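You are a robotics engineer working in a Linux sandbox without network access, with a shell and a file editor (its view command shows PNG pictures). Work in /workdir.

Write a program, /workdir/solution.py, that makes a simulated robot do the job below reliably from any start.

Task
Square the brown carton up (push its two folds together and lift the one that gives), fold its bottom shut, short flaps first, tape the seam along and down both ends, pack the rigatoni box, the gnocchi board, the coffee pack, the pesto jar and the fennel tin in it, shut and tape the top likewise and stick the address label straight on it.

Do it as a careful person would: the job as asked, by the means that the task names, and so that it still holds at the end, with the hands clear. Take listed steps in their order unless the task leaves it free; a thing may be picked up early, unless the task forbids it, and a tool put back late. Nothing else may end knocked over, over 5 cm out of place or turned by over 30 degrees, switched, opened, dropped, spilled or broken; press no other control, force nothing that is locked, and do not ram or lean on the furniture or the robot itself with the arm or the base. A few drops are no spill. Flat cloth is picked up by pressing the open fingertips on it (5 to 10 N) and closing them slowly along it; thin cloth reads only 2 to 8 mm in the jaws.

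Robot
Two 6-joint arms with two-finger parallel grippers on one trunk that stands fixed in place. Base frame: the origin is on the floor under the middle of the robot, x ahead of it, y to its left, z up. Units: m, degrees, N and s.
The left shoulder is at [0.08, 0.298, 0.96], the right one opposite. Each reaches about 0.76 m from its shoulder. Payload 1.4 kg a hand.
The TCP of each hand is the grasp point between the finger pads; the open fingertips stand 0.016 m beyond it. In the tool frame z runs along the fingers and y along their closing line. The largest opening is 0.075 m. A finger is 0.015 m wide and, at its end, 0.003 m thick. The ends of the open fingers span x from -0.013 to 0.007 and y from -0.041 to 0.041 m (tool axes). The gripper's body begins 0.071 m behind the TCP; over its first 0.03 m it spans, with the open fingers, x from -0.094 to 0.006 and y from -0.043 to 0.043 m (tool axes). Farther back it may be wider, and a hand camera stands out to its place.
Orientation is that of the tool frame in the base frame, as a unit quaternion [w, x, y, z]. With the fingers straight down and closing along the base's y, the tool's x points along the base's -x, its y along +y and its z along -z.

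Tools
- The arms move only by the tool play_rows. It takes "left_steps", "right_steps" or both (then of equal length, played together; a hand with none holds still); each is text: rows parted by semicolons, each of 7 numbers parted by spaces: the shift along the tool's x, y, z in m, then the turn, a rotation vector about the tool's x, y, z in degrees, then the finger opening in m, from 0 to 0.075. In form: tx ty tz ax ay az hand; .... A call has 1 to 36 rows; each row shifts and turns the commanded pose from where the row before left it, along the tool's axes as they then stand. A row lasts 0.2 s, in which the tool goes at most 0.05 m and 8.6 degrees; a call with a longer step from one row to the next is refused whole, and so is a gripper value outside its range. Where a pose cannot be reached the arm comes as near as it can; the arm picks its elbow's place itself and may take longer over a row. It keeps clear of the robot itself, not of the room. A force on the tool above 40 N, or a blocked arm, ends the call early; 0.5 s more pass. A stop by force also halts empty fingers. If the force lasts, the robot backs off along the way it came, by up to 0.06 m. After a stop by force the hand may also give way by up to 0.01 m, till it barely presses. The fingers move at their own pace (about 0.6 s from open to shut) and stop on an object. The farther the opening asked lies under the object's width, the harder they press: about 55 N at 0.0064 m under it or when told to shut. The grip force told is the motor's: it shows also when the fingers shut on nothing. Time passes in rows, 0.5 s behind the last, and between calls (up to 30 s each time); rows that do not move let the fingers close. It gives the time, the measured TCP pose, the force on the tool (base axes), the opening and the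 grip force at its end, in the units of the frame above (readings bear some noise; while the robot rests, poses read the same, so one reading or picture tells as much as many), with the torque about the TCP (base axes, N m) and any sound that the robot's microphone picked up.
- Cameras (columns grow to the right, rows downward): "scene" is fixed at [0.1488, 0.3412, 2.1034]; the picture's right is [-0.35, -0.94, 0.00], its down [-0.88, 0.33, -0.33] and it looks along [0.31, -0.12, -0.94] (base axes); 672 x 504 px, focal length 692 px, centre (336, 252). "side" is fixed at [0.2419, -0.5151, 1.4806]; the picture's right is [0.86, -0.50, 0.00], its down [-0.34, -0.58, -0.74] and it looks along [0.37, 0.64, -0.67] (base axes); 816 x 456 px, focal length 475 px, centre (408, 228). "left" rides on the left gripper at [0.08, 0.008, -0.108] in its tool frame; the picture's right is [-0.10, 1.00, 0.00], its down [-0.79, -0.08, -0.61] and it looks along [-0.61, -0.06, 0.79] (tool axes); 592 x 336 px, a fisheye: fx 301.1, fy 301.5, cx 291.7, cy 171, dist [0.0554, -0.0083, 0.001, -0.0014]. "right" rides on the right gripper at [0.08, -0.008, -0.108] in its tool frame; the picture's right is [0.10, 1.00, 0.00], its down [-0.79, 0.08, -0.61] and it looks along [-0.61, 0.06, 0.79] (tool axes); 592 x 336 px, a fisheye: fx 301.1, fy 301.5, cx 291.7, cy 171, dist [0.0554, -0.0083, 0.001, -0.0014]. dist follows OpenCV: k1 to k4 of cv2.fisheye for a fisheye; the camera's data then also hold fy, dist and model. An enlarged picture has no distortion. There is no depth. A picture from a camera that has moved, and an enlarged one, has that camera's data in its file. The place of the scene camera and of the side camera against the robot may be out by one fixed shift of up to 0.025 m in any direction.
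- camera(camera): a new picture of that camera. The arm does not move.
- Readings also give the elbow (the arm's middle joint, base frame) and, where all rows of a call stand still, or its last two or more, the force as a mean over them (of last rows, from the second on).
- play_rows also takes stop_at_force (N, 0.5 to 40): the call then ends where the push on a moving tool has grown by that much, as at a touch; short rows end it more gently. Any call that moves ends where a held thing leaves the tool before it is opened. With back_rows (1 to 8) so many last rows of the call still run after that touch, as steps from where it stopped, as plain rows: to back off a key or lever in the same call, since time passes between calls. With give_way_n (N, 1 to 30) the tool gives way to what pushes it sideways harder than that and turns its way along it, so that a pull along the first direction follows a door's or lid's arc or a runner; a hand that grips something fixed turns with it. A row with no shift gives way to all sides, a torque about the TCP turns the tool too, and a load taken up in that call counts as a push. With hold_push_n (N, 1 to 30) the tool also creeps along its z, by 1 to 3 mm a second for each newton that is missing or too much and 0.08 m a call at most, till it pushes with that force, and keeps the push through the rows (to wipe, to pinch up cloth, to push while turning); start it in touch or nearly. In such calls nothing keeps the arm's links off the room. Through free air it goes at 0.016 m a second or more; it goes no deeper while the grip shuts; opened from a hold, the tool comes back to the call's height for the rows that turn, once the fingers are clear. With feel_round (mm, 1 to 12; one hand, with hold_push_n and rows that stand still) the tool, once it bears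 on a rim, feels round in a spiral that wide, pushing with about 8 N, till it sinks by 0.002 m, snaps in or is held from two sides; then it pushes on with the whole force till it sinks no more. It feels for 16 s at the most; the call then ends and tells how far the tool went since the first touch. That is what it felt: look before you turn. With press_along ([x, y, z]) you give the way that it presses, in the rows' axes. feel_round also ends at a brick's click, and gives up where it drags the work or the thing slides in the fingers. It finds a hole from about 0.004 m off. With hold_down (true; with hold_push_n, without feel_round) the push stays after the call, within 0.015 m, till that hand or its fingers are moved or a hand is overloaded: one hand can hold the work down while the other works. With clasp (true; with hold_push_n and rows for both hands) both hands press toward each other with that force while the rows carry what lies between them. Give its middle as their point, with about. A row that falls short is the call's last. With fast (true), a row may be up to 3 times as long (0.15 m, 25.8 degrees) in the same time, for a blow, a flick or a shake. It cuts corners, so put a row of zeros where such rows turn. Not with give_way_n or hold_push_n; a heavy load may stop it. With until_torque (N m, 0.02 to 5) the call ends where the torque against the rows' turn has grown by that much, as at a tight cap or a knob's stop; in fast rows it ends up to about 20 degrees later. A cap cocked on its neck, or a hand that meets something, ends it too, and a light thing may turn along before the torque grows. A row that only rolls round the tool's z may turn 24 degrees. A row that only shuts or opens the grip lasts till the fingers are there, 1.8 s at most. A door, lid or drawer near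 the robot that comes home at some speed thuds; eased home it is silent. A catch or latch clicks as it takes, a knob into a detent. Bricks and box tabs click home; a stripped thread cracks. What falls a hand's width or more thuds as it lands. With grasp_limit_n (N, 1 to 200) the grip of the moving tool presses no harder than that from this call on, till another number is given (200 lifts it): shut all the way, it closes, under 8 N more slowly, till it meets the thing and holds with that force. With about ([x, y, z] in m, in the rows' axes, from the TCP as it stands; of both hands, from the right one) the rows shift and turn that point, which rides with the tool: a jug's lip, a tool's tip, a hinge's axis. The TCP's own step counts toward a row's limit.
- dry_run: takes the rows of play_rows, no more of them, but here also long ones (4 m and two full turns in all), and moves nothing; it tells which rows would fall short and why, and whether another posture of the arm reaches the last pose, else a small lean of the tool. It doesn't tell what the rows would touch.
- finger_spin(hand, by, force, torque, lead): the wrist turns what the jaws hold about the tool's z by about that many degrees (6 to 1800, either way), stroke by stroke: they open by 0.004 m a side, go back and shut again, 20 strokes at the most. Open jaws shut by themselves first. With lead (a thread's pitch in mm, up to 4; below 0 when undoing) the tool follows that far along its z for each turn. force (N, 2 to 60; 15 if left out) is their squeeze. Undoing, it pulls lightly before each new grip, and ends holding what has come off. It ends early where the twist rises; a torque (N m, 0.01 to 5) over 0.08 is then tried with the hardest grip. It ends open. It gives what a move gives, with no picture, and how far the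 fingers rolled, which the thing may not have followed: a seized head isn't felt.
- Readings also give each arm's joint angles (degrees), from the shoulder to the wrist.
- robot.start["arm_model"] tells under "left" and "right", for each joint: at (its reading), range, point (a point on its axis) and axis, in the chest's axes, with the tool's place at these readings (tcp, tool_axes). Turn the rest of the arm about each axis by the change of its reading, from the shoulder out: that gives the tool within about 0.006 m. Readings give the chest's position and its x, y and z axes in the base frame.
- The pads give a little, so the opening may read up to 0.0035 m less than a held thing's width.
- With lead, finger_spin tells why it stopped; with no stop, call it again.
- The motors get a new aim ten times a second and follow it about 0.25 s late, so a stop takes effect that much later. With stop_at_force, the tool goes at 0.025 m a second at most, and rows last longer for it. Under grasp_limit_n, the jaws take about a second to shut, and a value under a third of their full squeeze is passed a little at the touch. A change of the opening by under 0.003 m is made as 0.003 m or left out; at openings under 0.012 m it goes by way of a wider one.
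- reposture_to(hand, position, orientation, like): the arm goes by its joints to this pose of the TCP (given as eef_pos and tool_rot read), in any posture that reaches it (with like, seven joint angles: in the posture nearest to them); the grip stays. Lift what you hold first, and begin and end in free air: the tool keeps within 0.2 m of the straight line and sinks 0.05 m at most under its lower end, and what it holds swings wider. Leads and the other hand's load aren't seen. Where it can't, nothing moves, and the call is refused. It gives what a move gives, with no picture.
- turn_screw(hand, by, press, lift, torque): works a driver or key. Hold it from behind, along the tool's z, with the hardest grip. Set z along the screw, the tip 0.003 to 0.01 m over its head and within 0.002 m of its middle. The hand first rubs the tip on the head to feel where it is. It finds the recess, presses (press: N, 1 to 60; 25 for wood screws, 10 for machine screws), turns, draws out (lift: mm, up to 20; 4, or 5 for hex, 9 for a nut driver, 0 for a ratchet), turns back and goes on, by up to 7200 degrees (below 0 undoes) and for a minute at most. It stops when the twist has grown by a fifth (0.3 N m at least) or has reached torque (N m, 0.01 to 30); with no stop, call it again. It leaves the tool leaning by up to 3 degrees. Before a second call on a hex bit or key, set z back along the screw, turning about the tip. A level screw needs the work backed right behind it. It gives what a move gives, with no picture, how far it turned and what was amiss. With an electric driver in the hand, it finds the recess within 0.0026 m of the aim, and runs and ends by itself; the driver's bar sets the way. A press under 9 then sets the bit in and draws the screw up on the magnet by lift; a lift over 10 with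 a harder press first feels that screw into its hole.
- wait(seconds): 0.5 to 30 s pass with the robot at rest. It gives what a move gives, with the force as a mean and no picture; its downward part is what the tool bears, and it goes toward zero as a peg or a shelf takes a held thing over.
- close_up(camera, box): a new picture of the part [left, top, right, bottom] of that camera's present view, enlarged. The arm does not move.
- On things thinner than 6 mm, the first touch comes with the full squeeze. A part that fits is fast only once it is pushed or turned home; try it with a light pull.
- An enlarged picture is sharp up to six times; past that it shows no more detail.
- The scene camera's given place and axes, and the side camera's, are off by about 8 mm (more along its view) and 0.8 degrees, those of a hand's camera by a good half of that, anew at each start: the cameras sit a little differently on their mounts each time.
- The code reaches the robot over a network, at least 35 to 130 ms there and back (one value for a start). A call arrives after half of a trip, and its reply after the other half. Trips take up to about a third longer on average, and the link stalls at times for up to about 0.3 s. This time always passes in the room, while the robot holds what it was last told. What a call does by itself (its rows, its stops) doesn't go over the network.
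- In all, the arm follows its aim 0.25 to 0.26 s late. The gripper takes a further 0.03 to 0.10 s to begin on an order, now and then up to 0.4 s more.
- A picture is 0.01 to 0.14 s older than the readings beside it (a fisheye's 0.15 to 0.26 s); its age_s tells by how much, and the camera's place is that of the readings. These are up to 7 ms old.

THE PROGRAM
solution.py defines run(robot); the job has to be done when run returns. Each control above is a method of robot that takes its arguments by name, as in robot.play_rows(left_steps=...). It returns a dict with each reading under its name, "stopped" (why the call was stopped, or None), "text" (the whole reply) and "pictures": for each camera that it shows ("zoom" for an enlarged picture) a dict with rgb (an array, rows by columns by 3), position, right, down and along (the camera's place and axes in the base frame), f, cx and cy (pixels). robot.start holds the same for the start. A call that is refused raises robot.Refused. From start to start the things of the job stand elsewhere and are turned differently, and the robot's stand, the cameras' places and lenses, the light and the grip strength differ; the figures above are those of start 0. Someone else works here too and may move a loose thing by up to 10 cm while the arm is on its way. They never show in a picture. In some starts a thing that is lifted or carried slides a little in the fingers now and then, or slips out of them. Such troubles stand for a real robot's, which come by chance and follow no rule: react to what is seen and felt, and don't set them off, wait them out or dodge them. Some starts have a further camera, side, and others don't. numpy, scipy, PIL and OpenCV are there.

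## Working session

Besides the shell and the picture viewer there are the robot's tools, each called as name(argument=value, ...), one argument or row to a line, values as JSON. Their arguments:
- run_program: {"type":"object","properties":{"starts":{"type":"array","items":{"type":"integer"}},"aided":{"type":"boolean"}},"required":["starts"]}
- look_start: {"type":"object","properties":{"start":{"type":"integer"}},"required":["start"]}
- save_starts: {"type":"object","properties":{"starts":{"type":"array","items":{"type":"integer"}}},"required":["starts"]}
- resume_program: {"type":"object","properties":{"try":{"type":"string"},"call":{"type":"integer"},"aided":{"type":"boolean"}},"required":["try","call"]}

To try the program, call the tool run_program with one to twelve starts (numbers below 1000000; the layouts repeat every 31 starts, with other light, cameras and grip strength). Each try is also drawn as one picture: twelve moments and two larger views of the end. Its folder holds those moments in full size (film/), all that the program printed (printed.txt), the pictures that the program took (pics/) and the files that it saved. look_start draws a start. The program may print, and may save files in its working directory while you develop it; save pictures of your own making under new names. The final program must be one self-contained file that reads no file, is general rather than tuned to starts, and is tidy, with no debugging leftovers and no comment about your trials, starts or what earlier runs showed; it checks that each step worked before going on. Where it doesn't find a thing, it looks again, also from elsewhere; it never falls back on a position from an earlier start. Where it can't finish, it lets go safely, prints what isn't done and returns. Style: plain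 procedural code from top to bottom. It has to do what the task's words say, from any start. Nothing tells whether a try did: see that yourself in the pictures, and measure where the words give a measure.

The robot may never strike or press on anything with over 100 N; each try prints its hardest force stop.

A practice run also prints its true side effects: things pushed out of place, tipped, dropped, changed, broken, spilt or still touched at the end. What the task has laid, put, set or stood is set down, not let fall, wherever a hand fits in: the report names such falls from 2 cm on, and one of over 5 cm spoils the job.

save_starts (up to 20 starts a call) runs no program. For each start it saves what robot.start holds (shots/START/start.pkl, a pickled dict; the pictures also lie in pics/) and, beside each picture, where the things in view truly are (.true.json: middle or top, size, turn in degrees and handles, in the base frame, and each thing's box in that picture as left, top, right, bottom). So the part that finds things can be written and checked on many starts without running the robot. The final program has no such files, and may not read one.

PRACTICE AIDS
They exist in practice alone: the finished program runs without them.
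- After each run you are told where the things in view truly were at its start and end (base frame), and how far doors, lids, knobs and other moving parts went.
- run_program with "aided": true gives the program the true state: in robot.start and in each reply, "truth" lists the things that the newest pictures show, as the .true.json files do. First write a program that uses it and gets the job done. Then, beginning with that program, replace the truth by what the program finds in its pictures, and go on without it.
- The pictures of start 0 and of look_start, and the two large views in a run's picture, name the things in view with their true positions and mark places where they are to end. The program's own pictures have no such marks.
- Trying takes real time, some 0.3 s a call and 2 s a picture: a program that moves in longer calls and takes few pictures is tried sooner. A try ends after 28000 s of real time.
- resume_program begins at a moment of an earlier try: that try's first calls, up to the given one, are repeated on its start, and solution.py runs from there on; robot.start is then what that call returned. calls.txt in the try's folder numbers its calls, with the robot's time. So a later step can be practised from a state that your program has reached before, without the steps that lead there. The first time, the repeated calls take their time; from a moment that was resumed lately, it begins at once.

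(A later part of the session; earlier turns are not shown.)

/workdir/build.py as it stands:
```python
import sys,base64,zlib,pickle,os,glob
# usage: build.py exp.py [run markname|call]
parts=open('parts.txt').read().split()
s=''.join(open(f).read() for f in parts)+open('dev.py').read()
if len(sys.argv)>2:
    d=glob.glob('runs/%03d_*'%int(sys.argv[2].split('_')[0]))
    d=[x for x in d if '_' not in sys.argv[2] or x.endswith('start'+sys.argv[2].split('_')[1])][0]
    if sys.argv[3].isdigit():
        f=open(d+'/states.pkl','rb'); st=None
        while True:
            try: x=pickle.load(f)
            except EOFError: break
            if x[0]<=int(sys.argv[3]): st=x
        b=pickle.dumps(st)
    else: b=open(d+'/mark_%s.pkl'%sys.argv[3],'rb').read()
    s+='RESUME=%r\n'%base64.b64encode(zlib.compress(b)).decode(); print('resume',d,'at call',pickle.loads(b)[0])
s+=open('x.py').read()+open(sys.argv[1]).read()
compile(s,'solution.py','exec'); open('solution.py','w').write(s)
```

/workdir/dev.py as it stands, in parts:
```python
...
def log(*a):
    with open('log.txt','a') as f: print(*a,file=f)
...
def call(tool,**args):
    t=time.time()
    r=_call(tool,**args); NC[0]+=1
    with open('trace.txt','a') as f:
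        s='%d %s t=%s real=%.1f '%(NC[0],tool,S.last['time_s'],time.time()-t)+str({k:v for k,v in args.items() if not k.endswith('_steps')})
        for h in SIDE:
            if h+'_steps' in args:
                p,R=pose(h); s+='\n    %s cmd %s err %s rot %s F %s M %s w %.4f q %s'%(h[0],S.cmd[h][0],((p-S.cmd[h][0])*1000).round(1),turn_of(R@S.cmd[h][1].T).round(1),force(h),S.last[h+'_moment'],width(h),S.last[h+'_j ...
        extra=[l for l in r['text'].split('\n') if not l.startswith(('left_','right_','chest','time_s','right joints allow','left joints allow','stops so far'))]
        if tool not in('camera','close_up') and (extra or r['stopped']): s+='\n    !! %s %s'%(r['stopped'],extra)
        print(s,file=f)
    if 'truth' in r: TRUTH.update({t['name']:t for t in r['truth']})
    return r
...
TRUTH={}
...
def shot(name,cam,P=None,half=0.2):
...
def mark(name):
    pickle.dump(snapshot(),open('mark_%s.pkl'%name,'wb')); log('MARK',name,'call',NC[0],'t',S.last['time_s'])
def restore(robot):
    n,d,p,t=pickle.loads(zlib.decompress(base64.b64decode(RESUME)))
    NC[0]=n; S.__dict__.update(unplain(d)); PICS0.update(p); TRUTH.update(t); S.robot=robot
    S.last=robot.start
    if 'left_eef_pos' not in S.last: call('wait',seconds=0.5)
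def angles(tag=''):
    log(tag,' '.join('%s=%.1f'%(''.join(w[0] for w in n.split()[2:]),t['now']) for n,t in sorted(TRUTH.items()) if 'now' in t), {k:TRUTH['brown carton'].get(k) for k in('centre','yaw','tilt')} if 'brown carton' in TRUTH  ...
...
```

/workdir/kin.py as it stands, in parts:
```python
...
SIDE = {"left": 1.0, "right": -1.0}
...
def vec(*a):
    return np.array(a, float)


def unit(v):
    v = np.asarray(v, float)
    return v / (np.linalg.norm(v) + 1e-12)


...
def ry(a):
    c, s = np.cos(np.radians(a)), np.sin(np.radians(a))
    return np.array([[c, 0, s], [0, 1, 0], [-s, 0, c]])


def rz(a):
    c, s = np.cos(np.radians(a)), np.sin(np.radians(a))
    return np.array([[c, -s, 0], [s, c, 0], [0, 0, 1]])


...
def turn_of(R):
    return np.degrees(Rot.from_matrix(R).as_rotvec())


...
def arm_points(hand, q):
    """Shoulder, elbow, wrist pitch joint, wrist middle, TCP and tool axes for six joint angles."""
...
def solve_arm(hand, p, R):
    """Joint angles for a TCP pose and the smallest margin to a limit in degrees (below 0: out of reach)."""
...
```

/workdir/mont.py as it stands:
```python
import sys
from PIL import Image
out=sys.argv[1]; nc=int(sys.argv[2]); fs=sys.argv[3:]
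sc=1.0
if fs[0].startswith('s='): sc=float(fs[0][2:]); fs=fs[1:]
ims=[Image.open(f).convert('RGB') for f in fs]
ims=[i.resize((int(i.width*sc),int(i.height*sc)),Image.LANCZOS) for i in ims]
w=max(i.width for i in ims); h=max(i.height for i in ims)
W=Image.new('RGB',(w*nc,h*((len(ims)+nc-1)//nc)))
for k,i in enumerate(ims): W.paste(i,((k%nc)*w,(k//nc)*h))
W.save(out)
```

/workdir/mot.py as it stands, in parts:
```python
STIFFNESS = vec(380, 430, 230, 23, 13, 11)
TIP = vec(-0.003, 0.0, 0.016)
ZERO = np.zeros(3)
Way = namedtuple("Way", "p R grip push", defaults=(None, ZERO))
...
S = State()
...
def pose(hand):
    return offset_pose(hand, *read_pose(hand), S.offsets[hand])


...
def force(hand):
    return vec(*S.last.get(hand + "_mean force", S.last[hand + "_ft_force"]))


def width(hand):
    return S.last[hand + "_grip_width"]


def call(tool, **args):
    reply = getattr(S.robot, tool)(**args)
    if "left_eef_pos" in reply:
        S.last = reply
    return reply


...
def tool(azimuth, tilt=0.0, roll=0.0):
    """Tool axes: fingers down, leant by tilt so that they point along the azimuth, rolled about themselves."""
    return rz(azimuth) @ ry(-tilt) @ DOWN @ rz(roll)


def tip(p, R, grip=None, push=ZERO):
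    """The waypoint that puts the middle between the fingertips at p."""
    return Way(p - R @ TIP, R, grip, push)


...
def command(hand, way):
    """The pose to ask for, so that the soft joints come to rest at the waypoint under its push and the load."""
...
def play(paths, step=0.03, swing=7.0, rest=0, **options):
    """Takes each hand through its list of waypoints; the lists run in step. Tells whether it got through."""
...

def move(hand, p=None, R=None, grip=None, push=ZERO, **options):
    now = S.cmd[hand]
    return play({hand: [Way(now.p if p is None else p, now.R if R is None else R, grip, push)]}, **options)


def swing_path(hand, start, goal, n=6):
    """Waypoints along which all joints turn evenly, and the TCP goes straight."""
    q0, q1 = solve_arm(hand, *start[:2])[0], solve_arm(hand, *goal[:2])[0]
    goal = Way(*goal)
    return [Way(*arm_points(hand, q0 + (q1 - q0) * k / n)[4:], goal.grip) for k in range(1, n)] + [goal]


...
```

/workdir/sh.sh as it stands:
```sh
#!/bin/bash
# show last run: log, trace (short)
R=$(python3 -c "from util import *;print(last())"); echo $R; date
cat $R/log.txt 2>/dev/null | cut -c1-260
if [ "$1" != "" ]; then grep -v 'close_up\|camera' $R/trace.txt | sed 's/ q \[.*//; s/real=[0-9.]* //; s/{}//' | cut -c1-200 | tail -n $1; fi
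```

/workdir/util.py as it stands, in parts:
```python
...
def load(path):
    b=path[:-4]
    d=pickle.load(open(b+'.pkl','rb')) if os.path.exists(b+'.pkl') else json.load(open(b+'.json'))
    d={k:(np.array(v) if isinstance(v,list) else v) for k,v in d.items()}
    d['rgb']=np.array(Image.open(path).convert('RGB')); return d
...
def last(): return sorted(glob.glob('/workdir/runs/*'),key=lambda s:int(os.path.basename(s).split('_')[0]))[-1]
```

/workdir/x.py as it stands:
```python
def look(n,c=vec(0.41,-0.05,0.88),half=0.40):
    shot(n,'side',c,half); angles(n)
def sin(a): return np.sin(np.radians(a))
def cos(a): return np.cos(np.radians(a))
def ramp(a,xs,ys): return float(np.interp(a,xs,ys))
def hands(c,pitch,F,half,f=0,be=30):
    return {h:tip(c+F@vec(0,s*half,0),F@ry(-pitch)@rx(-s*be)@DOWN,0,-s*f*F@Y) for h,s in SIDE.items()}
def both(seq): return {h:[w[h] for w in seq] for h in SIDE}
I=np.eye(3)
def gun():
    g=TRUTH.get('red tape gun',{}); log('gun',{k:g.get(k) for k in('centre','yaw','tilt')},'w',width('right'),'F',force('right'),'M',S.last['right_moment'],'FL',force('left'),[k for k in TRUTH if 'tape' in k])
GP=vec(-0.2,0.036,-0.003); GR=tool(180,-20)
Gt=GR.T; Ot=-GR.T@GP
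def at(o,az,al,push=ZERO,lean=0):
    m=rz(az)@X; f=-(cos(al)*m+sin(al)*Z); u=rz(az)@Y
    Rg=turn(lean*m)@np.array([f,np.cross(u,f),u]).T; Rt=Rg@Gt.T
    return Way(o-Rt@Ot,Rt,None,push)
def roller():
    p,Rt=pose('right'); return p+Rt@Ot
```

View /workdir/v/m.png

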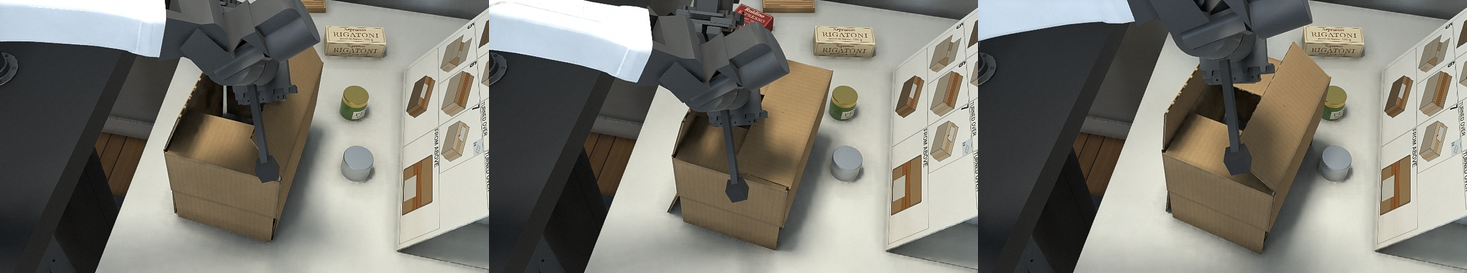

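```bash
cd /workdir; cat >> x.py <<'E'
def box(z=0.9365):
    t=TRUTH['brown carton']; th=TRUTH['brown carton right wall']['now']; F=rz(t['yaw']+90)
    return vec(*t['centre'][:2],z)+F@vec(0.0865,0,0),F
E
cat > e18.py <<'E'
def run(robot):
    restore(robot); S.point={'left':TIP,'right':TIP}
    c,F=box(); log(c,F[:2,0]); F=rz(3); c=vec(0.422,-0.038,0.9365)
    RL=F@ry(-15)@tool(-90,45); RR=F@ry(-15)@tool(90,45)
    def on(s,a,r,R,off=0.0,f=0,e=0.0,extra=ZERO):
        return tip(c+F@vec(-s*(0.0865-r*sin(a)+(0.006+off)*cos(a)),e,r*cos(a)+0.004*sin(a)),R,0,F@(f*vec(s*cos(a),0,-sin(a))+extra))
    a={'left':on(1,0,0.035,RL,0.02),'right':on(-1,0,0.068,RR,0.02)}
    play(both([{h:w._replace(p=w.p+F@vec(0,SIDE[h]*0.15,0.02+0.04*(h=='left'))) for h,w in a.items()},a]),rest=1)
    for ks in ((0,15,30),(45,60),(75,90)):
        seq=[]
        for k in ks:
            f=ramp(k,[0,15,45,90],[1,6,8,12])
            seq.append({'left':on(1,0,0.035,RL,0,f*cos(k)),'right':on(-1,k,ramp(k,[30,90],[0.068,0.05]),RR,0,f)})
        play(both(seq),step=0.012,rest=2); look('a%d'%k); log(force('left'),force('right'))
    mark('far')
    play({'left':[on(1,0,0.035,RL,0.015),on(1,0,0.07,RL,0.015)],'right':[on(-1,90,0.05,RR,0,18)]},rest=1); look('b'); log(force('left'),force('right'))
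    for ks in ((0,15,30),(45,60),(75,90)):
        seq=[]
        for k in ks:
            f=ramp(k,[0,15,45,90],[1,6,8,12])
            seq.append({'left':on(1,k,ramp(k,[30,90],[0.07,0.05]),RL,0,f,ramp(k,[30,60],[0,0.02])),'right':on(-1,90,0.05,RR,0,18,0,vec(-f*cos(k),0,0))})
        play(both(seq),step=0.012,rest=2); look('b%d'%k); log(force('left'),force('right'))
    mark('down')
    call('wait',seconds=10)
    play(both([{'left':on(1,k,0.055,RL,0,0,0.02),'right':on(-1,k,0.055,RR)} for k in (60,40)]+[{'left':on(1,40,0.13,RL,0.03,0,0.1),'right':on(-1,40,0.13,RR,0.03,0,-0.1)}]),rest=1); look('c')
    mark('long')
E
python3 build.py e18.py 30 c175
```

```text
resume runs/030_start9 at call 60
```

resume_program(
  try="030_start9",
  call=60,
  aided=true,
)

```text
start 9: the program ran to its end; ended at 158 s after 18 calls; force stops 0; side effects: none; picture: runs/034_start9/film.png
truly, at the start (base frame, m): brown carton middle [0.41, -0.045, 0.742], turned -90.0 degrees; rigatoni box middle [0.591, 0.324, 0.761], turned 10.0 degrees; brown carton inside top [0.36, -0.045, 0.828], turned -90.0 degrees; gnocchi board middle [0.455, 0.44, 0.748], turned 12.0 degrees; coffee pack middle [0.386, 0.341, 0.76], turned -20.0 degrees; pesto jar middle [0.605, 0.144, 0.766], turned 67.0 degrees; fennel tin middle [0.623, 0.008, 0.76], turned -145.0 degrees; address label middle [0.635, -0.3, 0.815], turned -90.0 degrees; red tape gun middle [0.439, -0.466, 0.769], turned 10.0 degrees; brown carton right bottom flap middle [0.315, -0.25, 0.745], turned to -0.0 degrees (shut 90.0, open 0.0); brown carton back bottom flap middle [0.311, -0.215, 0.752], turned to 0.0 degrees (shut 90.0, open 0.0); brown carton left bottom flap middle [0.315, -0.01, 0.749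], turned to 0.0 degrees (shut 90.0, open 0.0); brown carton right wall middle [0.41, -0.25, 0.745], turned to 2.0 degrees (shut 90.0, open 0.0); brown carton left wall middle [0.41, -0.01, 0.749], turned to 2.0 degrees (shut 90.0, open 0.0); brown carton back wall middle [0.41, -0.215, 0.752], turned to 178.0 degrees (shut 90.0, open 0.0); brown carton front bottom flap middle [0.311, -0.045, 0.742], turned to 0.0 degrees (shut 90.0, open 0.0)
truly, at the end (base frame, m): brown carton middle [0.329, -0.027, 0.881], turned -92.0 degrees; rigatoni box middle [0.591, 0.324, 0.761], turned 10.0 degrees; brown carton inside top [0.416, -0.03, 0.931], turned -92.0 degrees; gnocchi board middle [0.455, 0.44, 0.748], turned 12.0 degrees; coffee pack middle [0.386, 0.341, 0.76], turned -20.0 degrees; pesto jar middle [0.605, 0.144, 0.766], turned 67.0 degrees; fennel tin middle [0.623, 0.008, 0.76], turned -145.0 degrees; address label middle [0.635, -0.3, 0.815], turned -90.0 degrees; brown carton left bottom flap middle [0.417, 0.046, 0.934], turned to 89.2 degrees (shut 90.0, open 0.0); brown carton right bottom flap middle [0.415, -0.112, 0.932], turned to 91.9 degrees (shut 90.0, open 0.0); brown carton front bottom flap middle [0.364, -0.028, 0.963], turned to 53.2 degrees (shut 90.0, open 0.0); brown carton back bottom flap middle [0.468, -0.038, 0.963], turned to 53.0 degrees (shut 90.0, open 0.0); brown carton left wall middle [0.42, 0.089, 0.881], turned to 87.7 degrees (shut 90.0, open 0.0); brown carton right wall middle [0.412, -0.155, 0.881], turned to 87.7 degrees (shut 90.0, open 0.0); brown carton back wall middle [0.503, -0.039, 0.881], turned to 92.3 degrees (shut 90.0, open 0.0); brown carton left top flap middle [0.42, 0.089, 0.787], turned to 0.0 degrees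 (shut 90.0, open 0.0)
truly, parts that move: brown carton right bottom flap turns from 90 (shut) to 0 (open) degrees: -0 at the start, -0 to 92 on the way, 91.9 at the end; brown carton back bottom flap turns from 90 (shut) to 0 (open) degrees: 0 at the start, -1.4 to 90.3 on the way, 53 at the end; brown carton left bottom flap turns from 90 (shut) to 0 (open) degrees: 0 at the start, 0 to 90 on the way, 89.2 at the end; brown carton right wall turns from 90 (shut) to 0 (open) degrees: 2 at the start, 2 to 91.9 on the way, 87.7 at the end; brown carton left wall turns from 90 (shut) to 0 (open) degrees: 2 at the start, 2 to 91.9 on the way, 87.7 at the end; brown carton back wall turns from 90 (shut) to 0 (open) degrees: 178 at the start, 88.1 to 178 on the way, 92.3 at the end; brown carton front bottom flap turns from 90 (shut) to 0 (open) degrees: 0 at the start, -1.4 to 90.3 on the way, 53.2 at the end; brown carton left top flap turns from 90 (shut) to 0 (open) degrees: 0 at the start, 0 to 0 on the way, 0 at the end
```

```bash
cd /workdir; ./sh.sh 30 | cut -c1-170; R=runs/034_start9; python3 mont.py v/m.png 3 s=0.6 $R/a90.png $R/b90.png $R/c.png
```

```text
/workdir/runs/034_start9
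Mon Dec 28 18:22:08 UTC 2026
[ 0.4212 -0.0355  0.9365] [0.9962 0.0872]
a30 bbf=29.4 btf=0.0 bw=88.1 fbf=4.6 ftf=0.8 lbf=88.3 ltf=0.0 lw=91.9 rbf=91.9 rtf=-0.0 rw=91.9 {'centre': [0.331, -0.04, 0.881], 'yaw': -92.0, 'tilt': 90}
[-7.12  2.25 -2.02] [9.35 1.24 3.62]
a60 bbf=39.8 btf=0.0 bw=88.1 fbf=4.4 ftf=1.3 lbf=88.5 ltf=0.0 lw=91.9 rbf=91.9 rtf=-0.0 rw=91.9 {'centre': [0.33, -0.04, 0.881], 'yaw': -92.0, 'tilt': 90}
[-2.   -1.56  2.66] [7.67 0.62 9.08]
a90 bbf=45.6 btf=2.6 bw=88.3 fbf=1.5 ftf=1.3 lbf=88.6 ltf=0.0 lw=91.7 rbf=91.9 rtf=-0.0 rw=91.7 {'centre': [0.334, -0.039, 0.881], 'yaw': -92.0, 'tilt': 90}
[-2.16  2.08 -1.25] [-1.65 -2.31 20.09]
MARK far call 67 t 134.8
b bbf=45.8 btf=2.6 bw=88.3 fbf=1.5 ftf=1.3 lbf=88.6 ltf=0.0 lw=91.7 rbf=91.9 rtf=-0.0 rw=91.7 {'centre': [0.334, -0.039, 0.881], 'yaw': -92.0, 'tilt': 90}
[-0.7  1.1 -2.5] [ 0.6  0.8 21.3]
b30 bbf=62.5 btf=3.5 bw=88.5 fbf=28.1 ftf=1.3 lbf=89.0 ltf=0.0 lw=91.5 rbf=91.9 rtf=-0.0 rw=91.5 {'centre': [0.335, -0.039, 0.881], 'yaw': -92.0, 'tilt': 90}
[-9.86  1.71  2.25] [ 6.39 -0.37 17.66]
b60 bbf=72.8 btf=1.4 bw=92.3 fbf=66.9 ftf=1.3 lbf=89.2 ltf=0.0 lw=87.7 rbf=91.9 rtf=-0.0 rw=87.7 {'centre': [0.333, -0.027, 0.881], 'yaw': -92.0, 'tilt': 90}
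[-4.46 -2.37  5.8 ] [ 3.91 -0.07 14.98]
b90 bbf=82.4 btf=-0.7 bw=92.3 fbf=90.3 ftf=1.3 lbf=90.0 ltf=0.0 lw=87.7 rbf=91.9 rtf=-0.0 rw=87.7 {'centre': [0.329, -0.027, 0.881], 'yaw': -92.0, 'tilt': 90}
[-0.14  0.09 12.99] [-0.39  0.72 13.58]
MARK down call 75 t 144.2
c bbf=53.0 btf=-0.6 bw=92.3 fbf=53.2 ftf=1.3 lbf=89.2 ltf=0.0 lw=87.7 rbf=91.9 rtf=-0.0 rw=87.7 {'centre': [0.329, -0.027, 0.881], 'yaw': -92.0, 'tilt': 90}
MARK long call 78 t 157.5
61 play_rows t=128.1 
    l cmd [ 0.3066 -0.0306  0.9804] err [-2.5  3.9 -6.8] rot [ 2.3  1.  -0.1] F [-2.6  3.5 -1.4] M [0.02, 0.05, -0.04] w 0.0000
    r cmd [ 0.5327 -0.0457  1.0134] err [-2.1 -1.7 -1.7] rot [-1.9 -0.2  0.7] F [-7.2 -1.6 -3.4] M [0.01, 0.01, 0.02] w 0.0000
62 play_rows t=130.5 
    l cmd [ 0.3265 -0.0295  0.9804] err [ 2.3  8.1 -5.5] rot [3.  0.4 1.6] F [-7.12  2.25 -2.02] M [-0.06, 0.01, -0.01] w 0.0000
    r cmd [ 0.4779 -0.0485  1.0063] err [-2.5 -1.  -5.9] rot [-1.5  0.5  0.7] F [9.35 1.24 3.62] M [-0.06, 0.09, 0.13] w 0.0000
64 play_rows t=132.7 
    l cmd [ 0.3265 -0.0295  0.9804] err [ 0.9  8.  -5.5] rot [2.9 0.6 1.3] F [-2.   -1.56  2.66] M [0.08, 0.06, 0.06] w 0.0000
    r cmd [ 0.4587 -0.0495  0.9783] err [13.   0.1  2.8] rot [-0.8 -4.2  0.1] F [7.67 0.62 9.08] M [-0.01, -0.06, -0.05] w 0.0000
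66 play_rows t=134.8 
    l cmd [ 0.3265 -0.0295  0.9804] err [-1.8  5.4 -5.8] rot [2.4 1.3 0.5] F [-2.16  2.08 -1.25] M [-0.01, 0.07, 0.03] w 0.0000
    r cmd [ 0.4568 -0.0496  0.9494] err [23.7 -2.  12.9] rot [-1.1 -7.2 -0.9] F [-1.65 -2.31 20.09] M [-0.24, -0.07, -0.23] w 0.0000
68 play_rows t=136.6 
    l cmd [ 0.3116 -0.0303  1.0154] err [ 0.1  2.9 -6.1] rot [2.  0.8 0. ] F [-0.7  1.1 -2.5] M [-0.04, -0.01, -0.07] w 0.0000
    r cmd [ 0.4568 -0.0496  0.9494] err [24.1 -3.5  7.9] rot [-1.7 -6.9 -1.1] F [ 0.6  0.8 21.3] M [-0.31, -0.13, -0.4] w 0.0000
70 play_rows t=139.4 
    l cmd [ 0.3623 -0.0277  1.008 ] err [-2.8  4.5 -5.6] rot [2.1 1.2 0.7] F [-9.86  1.71  2.25] M [-0.07, -0.06, 0.04] w 0.0000
    r cmd [ 0.4568 -0.0496  0.9494] err [23.4 -1.5  4.6] rot [-1.4 -6.9 -1. ] F [ 6.39 -0.37 17.66] M [0.04, -0.18, -0.11] w 0.0000
72 play_rows t=142.0 
    l cmd [ 0.3804 -0.0067  0.9788] err [-1.4  2.1 -5.2] rot [1.7 0.7 0.3] F [-4.46 -2.37  5.8 ] M [-0.03, -0.03, -0.04] w 0.0000
    r cmd [ 0.4568 -0.0496  0.9494] err [19.7 -1.9  2.2] rot [-1.7 -5.8 -0.9] F [ 3.91 -0.07 14.98] M [0.1, -0.18, -0.1] w 0.0000
74 play_rows t=144.2 
    l cmd [ 0.3814 -0.0066  0.9494] err [4.9 1.2 0.9] rot [ 0.1 -1.1  0.8] F [-0.14  0.09 12.99] M [-0.05, 0.05, 0.02] w 0.0000
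    r cmd [ 0.4568 -0.0496  0.9494] err [18.8 -3.   1.6] rot [-1.8 -5.4 -0.6] F [-0.39  0.72 13.58] M [0.13, -0.16, -0.06] w 0.0000
76 wait t=155.1 {'seconds': 10}
77 play_rows t=157.5 
    l cmd [0.3832 0.0736 1.0475] err [-1.1  1.3 -4. ] rot [2.5 1.1 0.5] F [ 0.3 -0.2 -1.5] M [-0.03, -0.02, 0.08] w 0.0000
    r cmd [ 0.456  -0.1498  1.0475] err [ 0.8 -0.4 -2.1] rot [-1.9  0.3  0.1] F [ 1.2  0.3 -1. ] M [-0.01, -0.03, -0.01] w 0.0000
```

View /workdir/v/m.png

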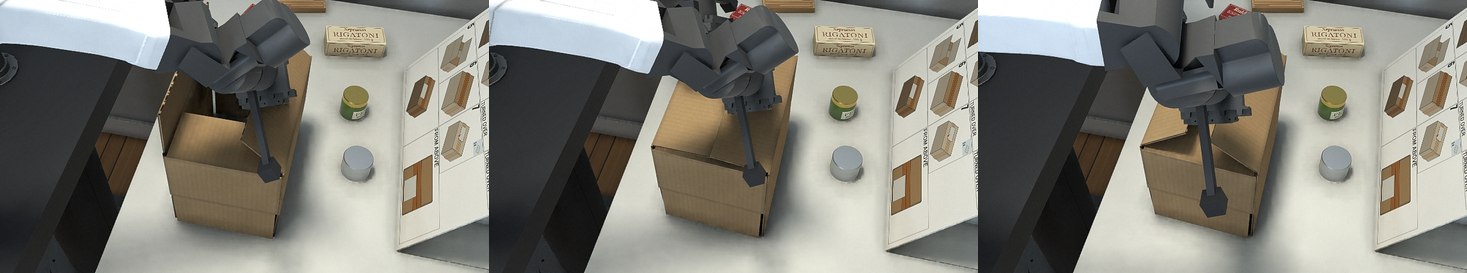

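```bash
cd /workdir; cat >> x.py <<'E'
def anchor(hand,way):
    p,R=command(hand,way); q=Rot.from_matrix(R).as_quat()
    r=call('reposture_to',hand=hand,position=[float(v) for v in p],orientation=[float(q[3]),float(q[0]),float(q[1]),float(q[2])])
    S.sent[hand],S.cmd[hand]=(p,R),way._replace(grip=S.cmd[hand].grip)
    pp,RR=pose(hand); log('anchor',hand,((pp-way.p)*1000).round(1),turn_of(RR@way.R.T).round(1),S.last['time_s'],r['text'][-300:] if r['stopped'] else '')
E
cat > e19.py <<'E'
def run(robot):
    restore(robot); S.point={'left':TIP,'right':TIP}
    F=rz(-3); c=vec(0.416,-0.033,0.9365); az=87
    anchor('left',S.cmd['left']); anchor('right',S.cmd['right'])
    roll=vec(0.589,-0.493,0.769)+rz(10)@vec(-0.106,0.06,0)
    def G(yaw,toolyaw,up=0,grip=None): return Way(roll+rz(yaw)@(GP-vec(-0.106,0.06,0))+up*Z,rz(toolyaw)@GR,grip)
    def L(e,z,g,f=0): return tip(c+F@vec(0,e,z),F@tool(-90,40),g,-f*Z)
    play({'right':swing_path('right',S.cmd['right'],G(10,25,0.2,0.07))+[G(10,25,0.05),G(10,25)],'left':[L(0.085,0.09,0.07)]},rest=1)
    play({'right':[G(20,28,0,0.05),G(30,30,0,0.035),G(30,30,0,0.0)]},step=0.008,rest=4)
    S.load['right']=(4.5,Ot+Gt@vec(-0.12,0.045,0)); S.point['right']=Ot
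    play({'right':[G(30,30,0.05)]},step=0.012)
    play({'right':[G(30,30,0.22)]})
    look('g2',vec(0.4,-0.45,0.9),0.3); gun(); mark('held')
    play({'left':[L(0.085,0.04,0.07),L(0.085,0.02,0.06,10),L(0.085,0.003,0.045,20)]},step=0.01,rest=2); look('h'); log(force('left'))
    o=c+F@vec(0,-0.1215-0.012-0.02,-0.055)
    play({'right':swing_path('right',S.cmd['right'],at(o+F@vec(0,-0.08,0.05),az,100))+[at(o,az,100)]},step=0.02,swing=5,rest=2)
    look('h0'); gun(); shot('h0s','scene',c,0.3); shot('h0z','side',o,0.12); mark('ready')
    def R(e,z,al,pe=0,pz=0): return at(c+F@vec(0,e,z),az,al,F@vec(0,pe,pz))
    e0=-0.1215-0.012
    play({'right':[R(e0,-0.055,100),R(e0,-0.055,100,6)]},step=0.006,rest=3); shot('t0','side',o,0.12); gun(); angles(); mark('touch')
    play({'right':[R(e0,-0.005,100,6)]},step=0.008,rest=1); shot('t1','side',o,0.12); gun(); angles()
    play({'right':[R(-0.1215-0.012*cos(k),0.012*sin(k),100,6*cos(k),-8*sin(k)) for k in (30,60,90)]+[R(-0.08,0.013,100,0,-8)]},step=0.008,rest=1); shot('t2','side',o,0.15); gun(); angles()
    play({'right':[R(0.0,0.013,100,0,-8)]},step=0.01,rest=1); shot('t3','side',c,0.22); shot('t3s','scene',c,0.3); gun(); angles(); mark('mid')
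E
python3 build.py e19.py 34 long
```

```text
resume runs/034_start9 at call 78
```

resume_program(
  try="034_start9",
  call=78,
  aided=true,
)

```text
start 9: the program ran to its end; ended at 205 s after 24 calls; force stops 0; side effects: pp carton back bottom is still touched; pp carton front bottom is still touched; pp gun is still touched; picture: runs/035_start9/film.png
truly, at the start (base frame, m): brown carton middle [0.41, -0.045, 0.742], turned -90.0 degrees; rigatoni box middle [0.591, 0.324, 0.761], turned 10.0 degrees; brown carton inside top [0.36, -0.045, 0.828], turned -90.0 degrees; gnocchi board middle [0.455, 0.44, 0.748], turned 12.0 degrees; coffee pack middle [0.386, 0.341, 0.76], turned -20.0 degrees; pesto jar middle [0.605, 0.144, 0.766], turned 67.0 degrees; fennel tin middle [0.623, 0.008, 0.76], turned -145.0 degrees; address label middle [0.635, -0.3, 0.815], turned -90.0 degrees; red tape gun middle [0.439, -0.466, 0.769], turned 10.0 degrees; brown carton right bottom flap middle [0.315, -0.25, 0.745], turned to -0.0 degrees (shut 90.0, open 0.0); brown carton back bottom flap middle [0.311, -0.215, 0.752], turned to 0.0 degrees (shut 90.0, open 0.0); brown carton left bottom flap middle [0.315, -0.01, 0.749], turned to 0.0 degrees (shut 90.0, open 0.0); brown carton right wall middle [0.41, -0.25, 0.745], turned to 2.0 degrees (shut 90.0, open 0.0); brown carton left wall middle [0.41, -0.01, 0.749], turned to 2.0 degrees (shut 90.0, open 0.0); brown carton back wall middle [0.41, -0.215, 0.752], turned to 178.0 degrees (shut 90.0, open 0.0); brown carton front bottom flap middle [0.311, -0.045, 0.742], turned to 0.0 degrees (shut 90.0, open 0.0)
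truly, at the end (base frame, m): brown carton middle [0.332, -0.027, 0.881], turned -92.0 degrees; rigatoni box middle [0.591, 0.324, 0.761], turned 10.0 degrees; brown carton inside top [0.418, -0.029, 0.931], turned -92.0 degrees; gnocchi board middle [0.455, 0.44, 0.748], turned 12.0 degrees; coffee pack middle [0.386, 0.341, 0.76], turned -20.0 degrees; pesto jar middle [0.605, 0.144, 0.766], turned 67.0 degrees; fennel tin middle [0.623, 0.008, 0.76], turned -145.0 degrees; address label middle [0.635, -0.3, 0.815], turned -90.0 degrees; brown carton left bottom flap middle [0.419, 0.046, 0.933], turned to 90.3 degrees (shut 90.0, open 0.0); brown carton left wall middle [0.422, 0.089, 0.881], turned to 87.8 degrees (shut 90.0, open 0.0); red tape gun middle [0.388, -0.18, 1.058], turned -114.0 degrees; brown carton front bottom flap middle [0.375, -0.028, 0.937], turned to 90.3 degrees (shut 90.0, open 0.0); brown carton back bottom flap middle [0.462, -0.037, 0.937], turned to 90.3 degrees (shut 90.0, open 0.0); brown carton back wall middle [0.505, -0.038, 0.881], turned to 92.2 degrees (shut 90.0, open 0.0); brown carton left top flap middle [0.422, 0.089, 0.786], turned to 0.0 degrees (shut 90.0, open 0.0); brown carton right bottom flap middle [0.417, -0.111, 0.932], turned to 91.8 degrees (shut 90.0, open 0.0)
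truly, parts that move: brown carton right bottom flap turns from 90 (shut) to 0 (open) degrees: -0 at the start, -0 to 92 on the way, 91.8 at the end; brown carton back bottom flap turns from 90 (shut) to 0 (open) degrees: 0 at the start, -1.4 to 90.3 on the way, 90.3 at the end; brown carton left bottom flap turns from 90 (shut) to 0 (open) degrees: 0 at the start, 0 to 90.3 on the way, 90.3 at the end; brown carton right wall turns from 90 (shut) to 0 (open) degrees: 2 at the start, 2 to 91.9 on the way, 87.7 at the end; brown carton left wall turns from 90 (shut) to 0 (open) degrees: 2 at the start, 2 to 91.9 on the way, 87.8 at the end; brown carton back wall turns from 90 (shut) to 0 (open) degrees: 178 at the start, 88.1 to 178 on the way, 92.2 at the end; brown carton front bottom flap turns from 90 (shut) to 0 (open) degrees: 0 at the start, -1.4 to 90.3 on the way, 90.3 at the end; brown carton left top flap turns from 90 (shut) to 0 (open) degrees: 0 at the start, 0 to 0 on the way, 0 at the end
```

```bash
cd /workdir; ./sh.sh 40 | cut -c1-170; R=runs/035_start9; python3 mont.py v/m.png 3 s=0.7 $R/h0.png $R/h0z.png $R/t0.png $R/t1.png $R/t2.png $R/t3.png
```

```text
/workdir/runs/035_start9
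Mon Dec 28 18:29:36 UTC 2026
anchor left [ 0.3  0.5 -1.8] [0.5 0.6 0.2] 158.5 
anchor right [-0.1 -0.1 -1.4] [-0.4  0.2  0.1] 159.4 
g2 bbf=53.0 btf=-0.6 bw=92.3 fbf=53.2 ftf=1.3 lbf=89.2 ltf=0.0 lw=87.7 rbf=91.9 rtf=-0.0 rw=87.7 {'centre': [0.329, -0.027, 0.881], 'yaw': -92.0, 'tilt': 90}
gun {'centre': [0.444, -0.471, 0.986], 'yaw': 30.0, 'tilt': 0} w 0.0218 F [-1.7  4.2 -7.2] M [-0.29, 0.22, 0.0] FL [-3.2 -0.5 -1.1] ['red tape gun']
MARK held call 86 t 176.8
h bbf=90.3 btf=-0.6 bw=92.3 fbf=90.3 ftf=1.3 lbf=90.2 ltf=0.0 lw=87.7 rbf=91.8 rtf=-0.0 rw=87.7 {'centre': [0.331, -0.027, 0.881], 'yaw': -92.0, 'tilt': 90}
[-1.56  1.78 23.17]
h0 bbf=90.3 btf=-0.6 bw=92.3 fbf=90.3 ftf=1.3 lbf=90.3 ltf=0.0 lw=87.7 rbf=91.8 rtf=-0.0 rw=87.7 {'centre': [0.331, -0.027, 0.881], 'yaw': -92.0, 'tilt': 90}
gun {'centre': [0.4, -0.261, 1.012], 'yaw': 92.0, 'tilt': 89} w 0.0218 F [-0.58  0.18 -1.18] M [0.03, 0.07, 0.03] FL [-1.9   1.6  22.74] ['red tape gun']
MARK ready call 93 t 190.8
gun {'centre': [0.402, -0.241, 1.011], 'yaw': 91.0, 'tilt': 89} w 0.0218 F [ 2.42 -3.64 -1.17] M [-0.89, 0.12, -0.06] FL [-1.7   2.56 22.58] ['red tape gun']
 bbf=90.3 btf=-0.6 bw=92.2 fbf=90.3 ftf=1.3 lbf=90.3 ltf=0.0 lw=87.8 rbf=91.8 rtf=-0.0 rw=87.7 {'centre': [0.331, -0.027, 0.881], 'yaw': -92.0, 'tilt': 90}
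MARK touch call 95 t 194.9
gun {'centre': [0.401, -0.241, 1.061], 'yaw': 90.0, 'tilt': 90} w 0.0218 F [-2.  -5.8 -8.2] M [-0.83, -0.04, -0.01] FL [-1.8  3.3 23.1] ['red tape gun']
 bbf=90.3 btf=-0.6 bw=92.2 fbf=90.3 ftf=1.3 lbf=90.3 ltf=0.0 lw=87.8 rbf=91.8 rtf=-0.0 rw=87.7 {'centre': [0.331, -0.027, 0.881], 'yaw': -92.0, 'tilt': 90}
gun {'centre': [0.39, -0.216, 1.058], 'yaw': -178.0, 'tilt': 86} w 0.0218 F [-2.9 -4.9 -8.1] M [-0.24, -0.15, 0.05] FL [-2.7  3.3 23.7] ['red tape gun']
 bbf=90.3 btf=-0.6 bw=92.2 fbf=90.3 ftf=1.3 lbf=90.3 ltf=0.0 lw=87.8 rbf=91.8 rtf=-0.0 rw=87.7 {'centre': [0.332, -0.027, 0.881], 'yaw': -92.0, 'tilt': 90}
gun {'centre': [0.388, -0.18, 1.058], 'yaw': -114.0, 'tilt': 85} w 0.0218 F [ -1.5 -10.3  -5.3] M [-1.19, -0.1, 0.27] FL [-1.6  3.5 22.7] ['red tape gun']
 bbf=90.3 btf=-0.6 bw=92.2 fbf=90.3 ftf=1.3 lbf=90.3 ltf=0.0 lw=87.8 rbf=91.8 rtf=-0.0 rw=87.7 {'centre': [0.332, -0.027, 0.881], 'yaw': -92.0, 'tilt': 90}
MARK mid call 102 t 204.1
79 reposture_to t=158.5 {'hand': 'left', 'position': [0.38112694426090044, 0.0702315607438962, 1.0512301576708363], 'orientation': [0.36259098285700264, 0.661612053891916
80 reposture_to t=159.4 {'hand': 'right', 'position': [0.45531210838306496, -0.14794849181768677, 1.0515260413973064], 'orientation': [-0.35441293798366563, 0.69267850772
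81 play_rows t=167.4 
    l cmd [0.4211 0.0644 1.0368] err [-0.3  0.5  0.3] rot [ 0.2 -0.4  0.1] F [-3.4  0.1 -1.8] M [0.03, -0.04, 0.0] w 0.0699
    r cmd [ 0.3858 -0.4923  0.966 ] err [-0.9  1.6  1.1] rot [ 0.1 -0.2  0.4] F [-4.4  2.3 -2.2] M [-0.02, -0.09, 0.06] w 0.0699
82 play_rows t=169.7 
    l cmd [0.4211 0.0644 1.0368] err [-0.2  0.5  0.3] rot [ 0.2 -0.4  0.1] F [-3.4 -0.3 -0.6] M [0.05, -0.05, 0.05] w 0.0699
    r cmd [ 0.3858 -0.4923  0.766 ] err [0.1 0.8 1.4] rot [ 0.  -0.1  0.1] F [-1.2  0.6  2.4] M [0.02, -0.02, -0.01] w 0.0699
83 play_rows t=173.1 
    r cmd [ 0.4048 -0.5201  0.766 ] err [-1.6  3.2  0.8] rot [ 0.4 -0.  -0.3] F [-1.64  3.61  1.21] M [0.03, 0.03, 0.0] w 0.0218
84 play_rows t=174.7 
    r cmd [ 0.4048 -0.5201  0.816 ] err [ 0.7  2.5 -0.2] rot [ 0.1 -0.3  0.1] F [-0.1  0.2 -7.1] M [-0.27, 0.21, -0.01] w 0.0218
85 play_rows t=176.8 
    r cmd [ 0.4048 -0.5201  0.986 ] err [-0.9  2.4 -0.5] rot [ 0.1 -0.2 -0.4] F [-1.7  4.2 -7.2] M [-0.29, 0.22, 0.0] w 0.0218
87 play_rows t=180.8 
    l cmd [0.4211 0.0644 0.9498] err [-1.9  2.7 -2. ] rot [0.7 0.5 0.4] F [-1.56  1.78 23.17] M [-0.07, 0.17, -0.1] w 0.0448
89 play_rows t=189.0 
    r cmd [ 0.4039 -0.3204  1.1122] err [-4.4  1.8 -6. ] rot [0.4 1.8 0.5] F [ 2.7 -0.7 -0.6] M [0.03, 0.07, 0.06] w 0.0218
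90 play_rows t=190.8 
    r cmd [ 0.4073 -0.2565  1.0722] err [-4.1  0.8 -3.7] rot [-0.1  1.5  0.4] F [-0.58  0.18 -1.18] M [0.03, 0.07, 0.03] w 0.0218
94 play_rows t=194.9 
    r cmd [ 0.4083 -0.2366  1.0722] err [-3.5  4.4 -3.8] rot [1.1 1.5 0.6] F [ 2.42 -3.64 -1.17] M [-0.89, 0.12, -0.06] w 0.0218
96 play_rows t=197.6 
    r cmd [ 0.4083 -0.2366  1.1222] err [-3.5  4.4 -4.1] rot [1.3 1.5 0.6] F [-2.  -5.8 -8.2] M [-0.83, -0.04, -0.01] w 0.0218
    !! None ['heard: rip']
98 play_rows t=201.1 
    r cmd [ 0.4111 -0.1831  1.1402] err [-13.1 -16.2 -27.8] rot [-8.5  6.1 -0.1] F [-2.9 -4.9 -8.1] M [-0.24, -0.15, 0.05] w 0.0218
100 play_rows t=204.1 
    r cmd [ 0.4153 -0.1032  1.1402] err [-18.  -46.1 -34.4] rot [-21.    8.3  -1.4] F [ -1.5 -10.3  -5.3] M [-1.19, -0.1, 0.27] w 0.0218
```

View /workdir/v/m.png

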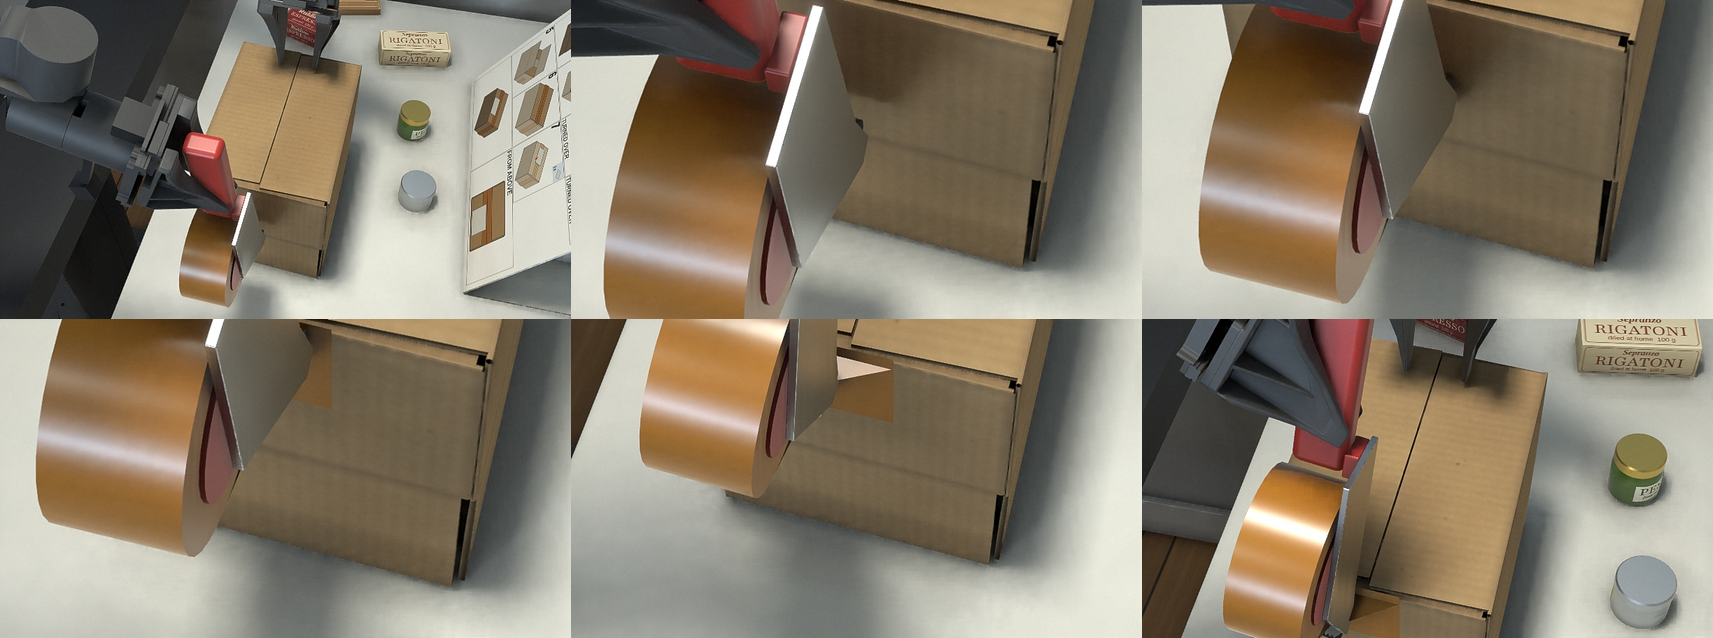

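```bash
cd /workdir; python3 - <<'E'
s=open('mot.py').read()
s=s.replace('''def move(hand, p=None''','''def contact(hand, way=None):
    """Where the hand's working point is, or would be at a waypoint."""
    p, R = pose(hand) if way is None else way[:2]
    return p + R @ S.point[hand]


def effort(hand):
    """The force that the working point exerts, judged by how far it lags behind its waypoint."""
    way = S.cmd[hand]
    q = solve_arm(hand, way.p, way.R)[0]
    near = np.array([contact(hand, arm_points(hand, q + d)[4:]) for d in np.vstack([np.zeros(6), 0.1 * np.eye(6)])])
    lever = (near[1:] - near[0]) / np.radians(0.1)
    softness = lever.T @ (lever / STIFFNESS[:, None]) + 0.0006 * np.eye(3)
    return way.push + np.linalg.solve(softness, contact(hand, way) - contact(hand))


def guide(paths, most=15.0, **options):
    """Like play, but makes up for what holds the hands back. Along its push a hand follows the surface."""
    for k in range(max(len(w) for w in paths.values())):
        goals = {}
        for h, ways in paths.items():
            way = ways[min(k, len(ways) - 1)]
            into = unit(way.push)
            drag = effort(h) - into * (into @ effort(h))
            drag *= min(1.0, most / (np.linalg.norm(drag) + 1e-9))
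            depth = np.clip(into @ (contact(h) - contact(h, way)), -0.008, 0.008)
            goals[h] = [way._replace(p=way.p + depth * into, push=way.push + drag)]
        if not play(goals, **options):
            return False
    return True


def move(hand, p=None''')
open('mot.py','w').write(s)
s=open('dev.py').read()
s=s.replace("""F %s M %s w %.4f q %s'%(h[0],S.cmd[h][0],((p-S.cmd[h][0])*1000).round(1),turn_of(R@S.cmd[h][1].T).round(1),force(h),S.last[h+'_moment'],width(h)""","""ff %s F %s w %.4f q %s'%(h[0],contact(h,S.cmd[h]).round(3),((contact(h)-contact(h,S.cmd[h]))*1000).round(0),turn_of(R@S.cmd[h][1].T).round(0),S.cmd[h].push.round(0),force(h).round(0),width(h)""")
open('dev.py','w').write(s)
E
cat > e20.py <<'E'
def run(robot):
    restore(robot)
    F=rz(-3); c=vec(0.416,-0.033,0.9365); az=87
    def R(e,z,al,pe=0,pz=0): return at(c+F@vec(0,e,z),az,al,F@vec(0,pe,pz))
    def L(e,z,g,f=0): return tip(c+F@vec(0,e,z),F@tool(-90,40),g,-f*Z)
    e0=-0.1215-0.012; o=c+F@vec(0,e0,-0.03)
    guide({'right':[R(e0,z,100,4) for z in (-0.05,-0.035,-0.02,-0.005)]},step=0.008)
    guide({'right':[R(e0,0.012,100),R(e0+0.005,0.022,100),R(e0+0.02,0.022,100),R(e0+0.03,0.02,100)]},step=0.008); shot('t1','side',c+F@vec(0,-0.1,0),0.15); gun()
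    guide({'right':[R(e,0.014,100,0,-8) for e in (-0.1,-0.08,-0.06,-0.03,0,0.02)]},step=0.012); shot('t2','side',c,0.22); shot('t2s','scene',c,0.3); gun(); angles(); mark('mid')
    play({'left':[L(0.085,0.01,0.045),L(0.1,0.06,0.045),L(0.25,0.1,0.045)]},step=0.015,rest=2); shot('t3','side',c,0.22); angles(); mark('off')
    guide({'right':[R(e,0.014,100,0,-10) for e in (0.04,0.07,0.1,0.115)]},step=0.012); shot('t4','side',c,0.25); shot('t4s','scene',c,0.3); gun(); angles(); mark('end')
E
python3 build.py e20.py 35 touch
```

```text
resume runs/035_start9 at call 95
```

resume_program(
  try="035_start9",
  call=95,
  aided=true,
)

```text
start 9: the program ran to its end; ended at 220 s after 25 calls; force stops 0; side effects: pp gun is still touched; picture: runs/036_start9/film.png
truly, at the start (base frame, m): brown carton middle [0.41, -0.045, 0.742], turned -90.0 degrees; rigatoni box middle [0.591, 0.324, 0.761], turned 10.0 degrees; brown carton inside top [0.36, -0.045, 0.828], turned -90.0 degrees; gnocchi board middle [0.455, 0.44, 0.748], turned 12.0 degrees; coffee pack middle [0.386, 0.341, 0.76], turned -20.0 degrees; pesto jar middle [0.605, 0.144, 0.766], turned 67.0 degrees; fennel tin middle [0.623, 0.008, 0.76], turned -145.0 degrees; address label middle [0.635, -0.3, 0.815], turned -90.0 degrees; red tape gun middle [0.439, -0.466, 0.769], turned 10.0 degrees; brown carton right bottom flap middle [0.315, -0.25, 0.745], turned to -0.0 degrees (shut 90.0, open 0.0); brown carton back bottom flap middle [0.311, -0.215, 0.752], turned to 0.0 degrees (shut 90.0, open 0.0); brown carton left bottom flap middle [0.315, -0.01, 0.749], turned to 0.0 degrees (shut 90.0, open 0.0); brown carton right wall middle [0.41, -0.25, 0.745], turned to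 2.0 degrees (shut 90.0, open 0.0); brown carton left wall middle [0.41, -0.01, 0.749], turned to 2.0 degrees (shut 90.0, open 0.0); brown carton back wall middle [0.41, -0.215, 0.752], turned to 178.0 degrees (shut 90.0, open 0.0); brown carton front bottom flap middle [0.311, -0.045, 0.742], turned to 0.0 degrees (shut 90.0, open 0.0)
truly, at the end (base frame, m): brown carton middle [0.332, -0.027, 0.881], turned -92.0 degrees; rigatoni box middle [0.591, 0.324, 0.761], turned 10.0 degrees; brown carton inside top [0.418, -0.03, 0.931], turned -92.0 degrees; gnocchi board middle [0.455, 0.44, 0.748], turned 12.0 degrees; coffee pack middle [0.386, 0.341, 0.76], turned -20.0 degrees; pesto jar middle [0.605, 0.144, 0.766], turned 67.0 degrees; fennel tin middle [0.623, 0.008, 0.76], turned -145.0 degrees; address label middle [0.635, -0.3, 0.815], turned -90.0 degrees; red tape gun middle [0.421, 0.008, 1.083], turned 76.0 degrees; brown carton left bottom flap middle [0.419, 0.046, 0.933], turned to 90.4 degrees (shut 90.0, open 0.0); brown carton left wall middle [0.422, 0.089, 0.881], turned to 87.8 degrees (shut 90.0, open 0.0); brown carton front bottom flap middle [0.375, -0.028, 0.937], turned to 90.3 degrees (shut 90.0, open 0.0); brown carton back bottom flap middle [0.462, -0.037, 0.937], turned to 90.3 degrees (shut 90.0, open 0.0); brown carton right bottom flap middle [0.418, -0.111, 0.932], turned to 91.8 degrees (shut 90.0, open 0.0); brown carton left top flap middle [0.422, 0.089, 0.787], turned to 0.0 degrees (shut 90.0, open 0.0); brown carton back wall middle [0.505, -0.038, 0.882], turned to 92.2 degrees (shut 90.0, open 0.0)
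truly, parts that move: brown carton right bottom flap turns from 90 (shut) to 0 (open) degrees: -0 at the start, -0 to 91.9 on the way, 91.8 at the end; brown carton back bottom flap turns from 90 (shut) to 0 (open) degrees: 0 at the start, 0 to 90.3 on the way, 90.3 at the end; brown carton left bottom flap turns from 90 (shut) to 0 (open) degrees: 0 at the start, 0 to 90.4 on the way, 90.4 at the end; brown carton right wall turns from 90 (shut) to 0 (open) degrees: 2 at the start, 2 to 87.8 on the way, 87.8 at the end; brown carton left wall turns from 90 (shut) to 0 (open) degrees: 2 at the start, 2 to 87.8 on the way, 87.8 at the end; brown carton back wall turns from 90 (shut) to 0 (open) degrees: 178 at the start, 92.2 to 178 on the way, 92.2 at the end; brown carton front bottom flap turns from 90 (shut) to 0 (open) degrees: 0 at the start, 0 to 90.3 on the way, 90.3 at the end; brown carton left top flap turns from 90 (shut) to 0 (open) degrees: 0 at the start, 0 to 0 on the way, 0 at the end
```

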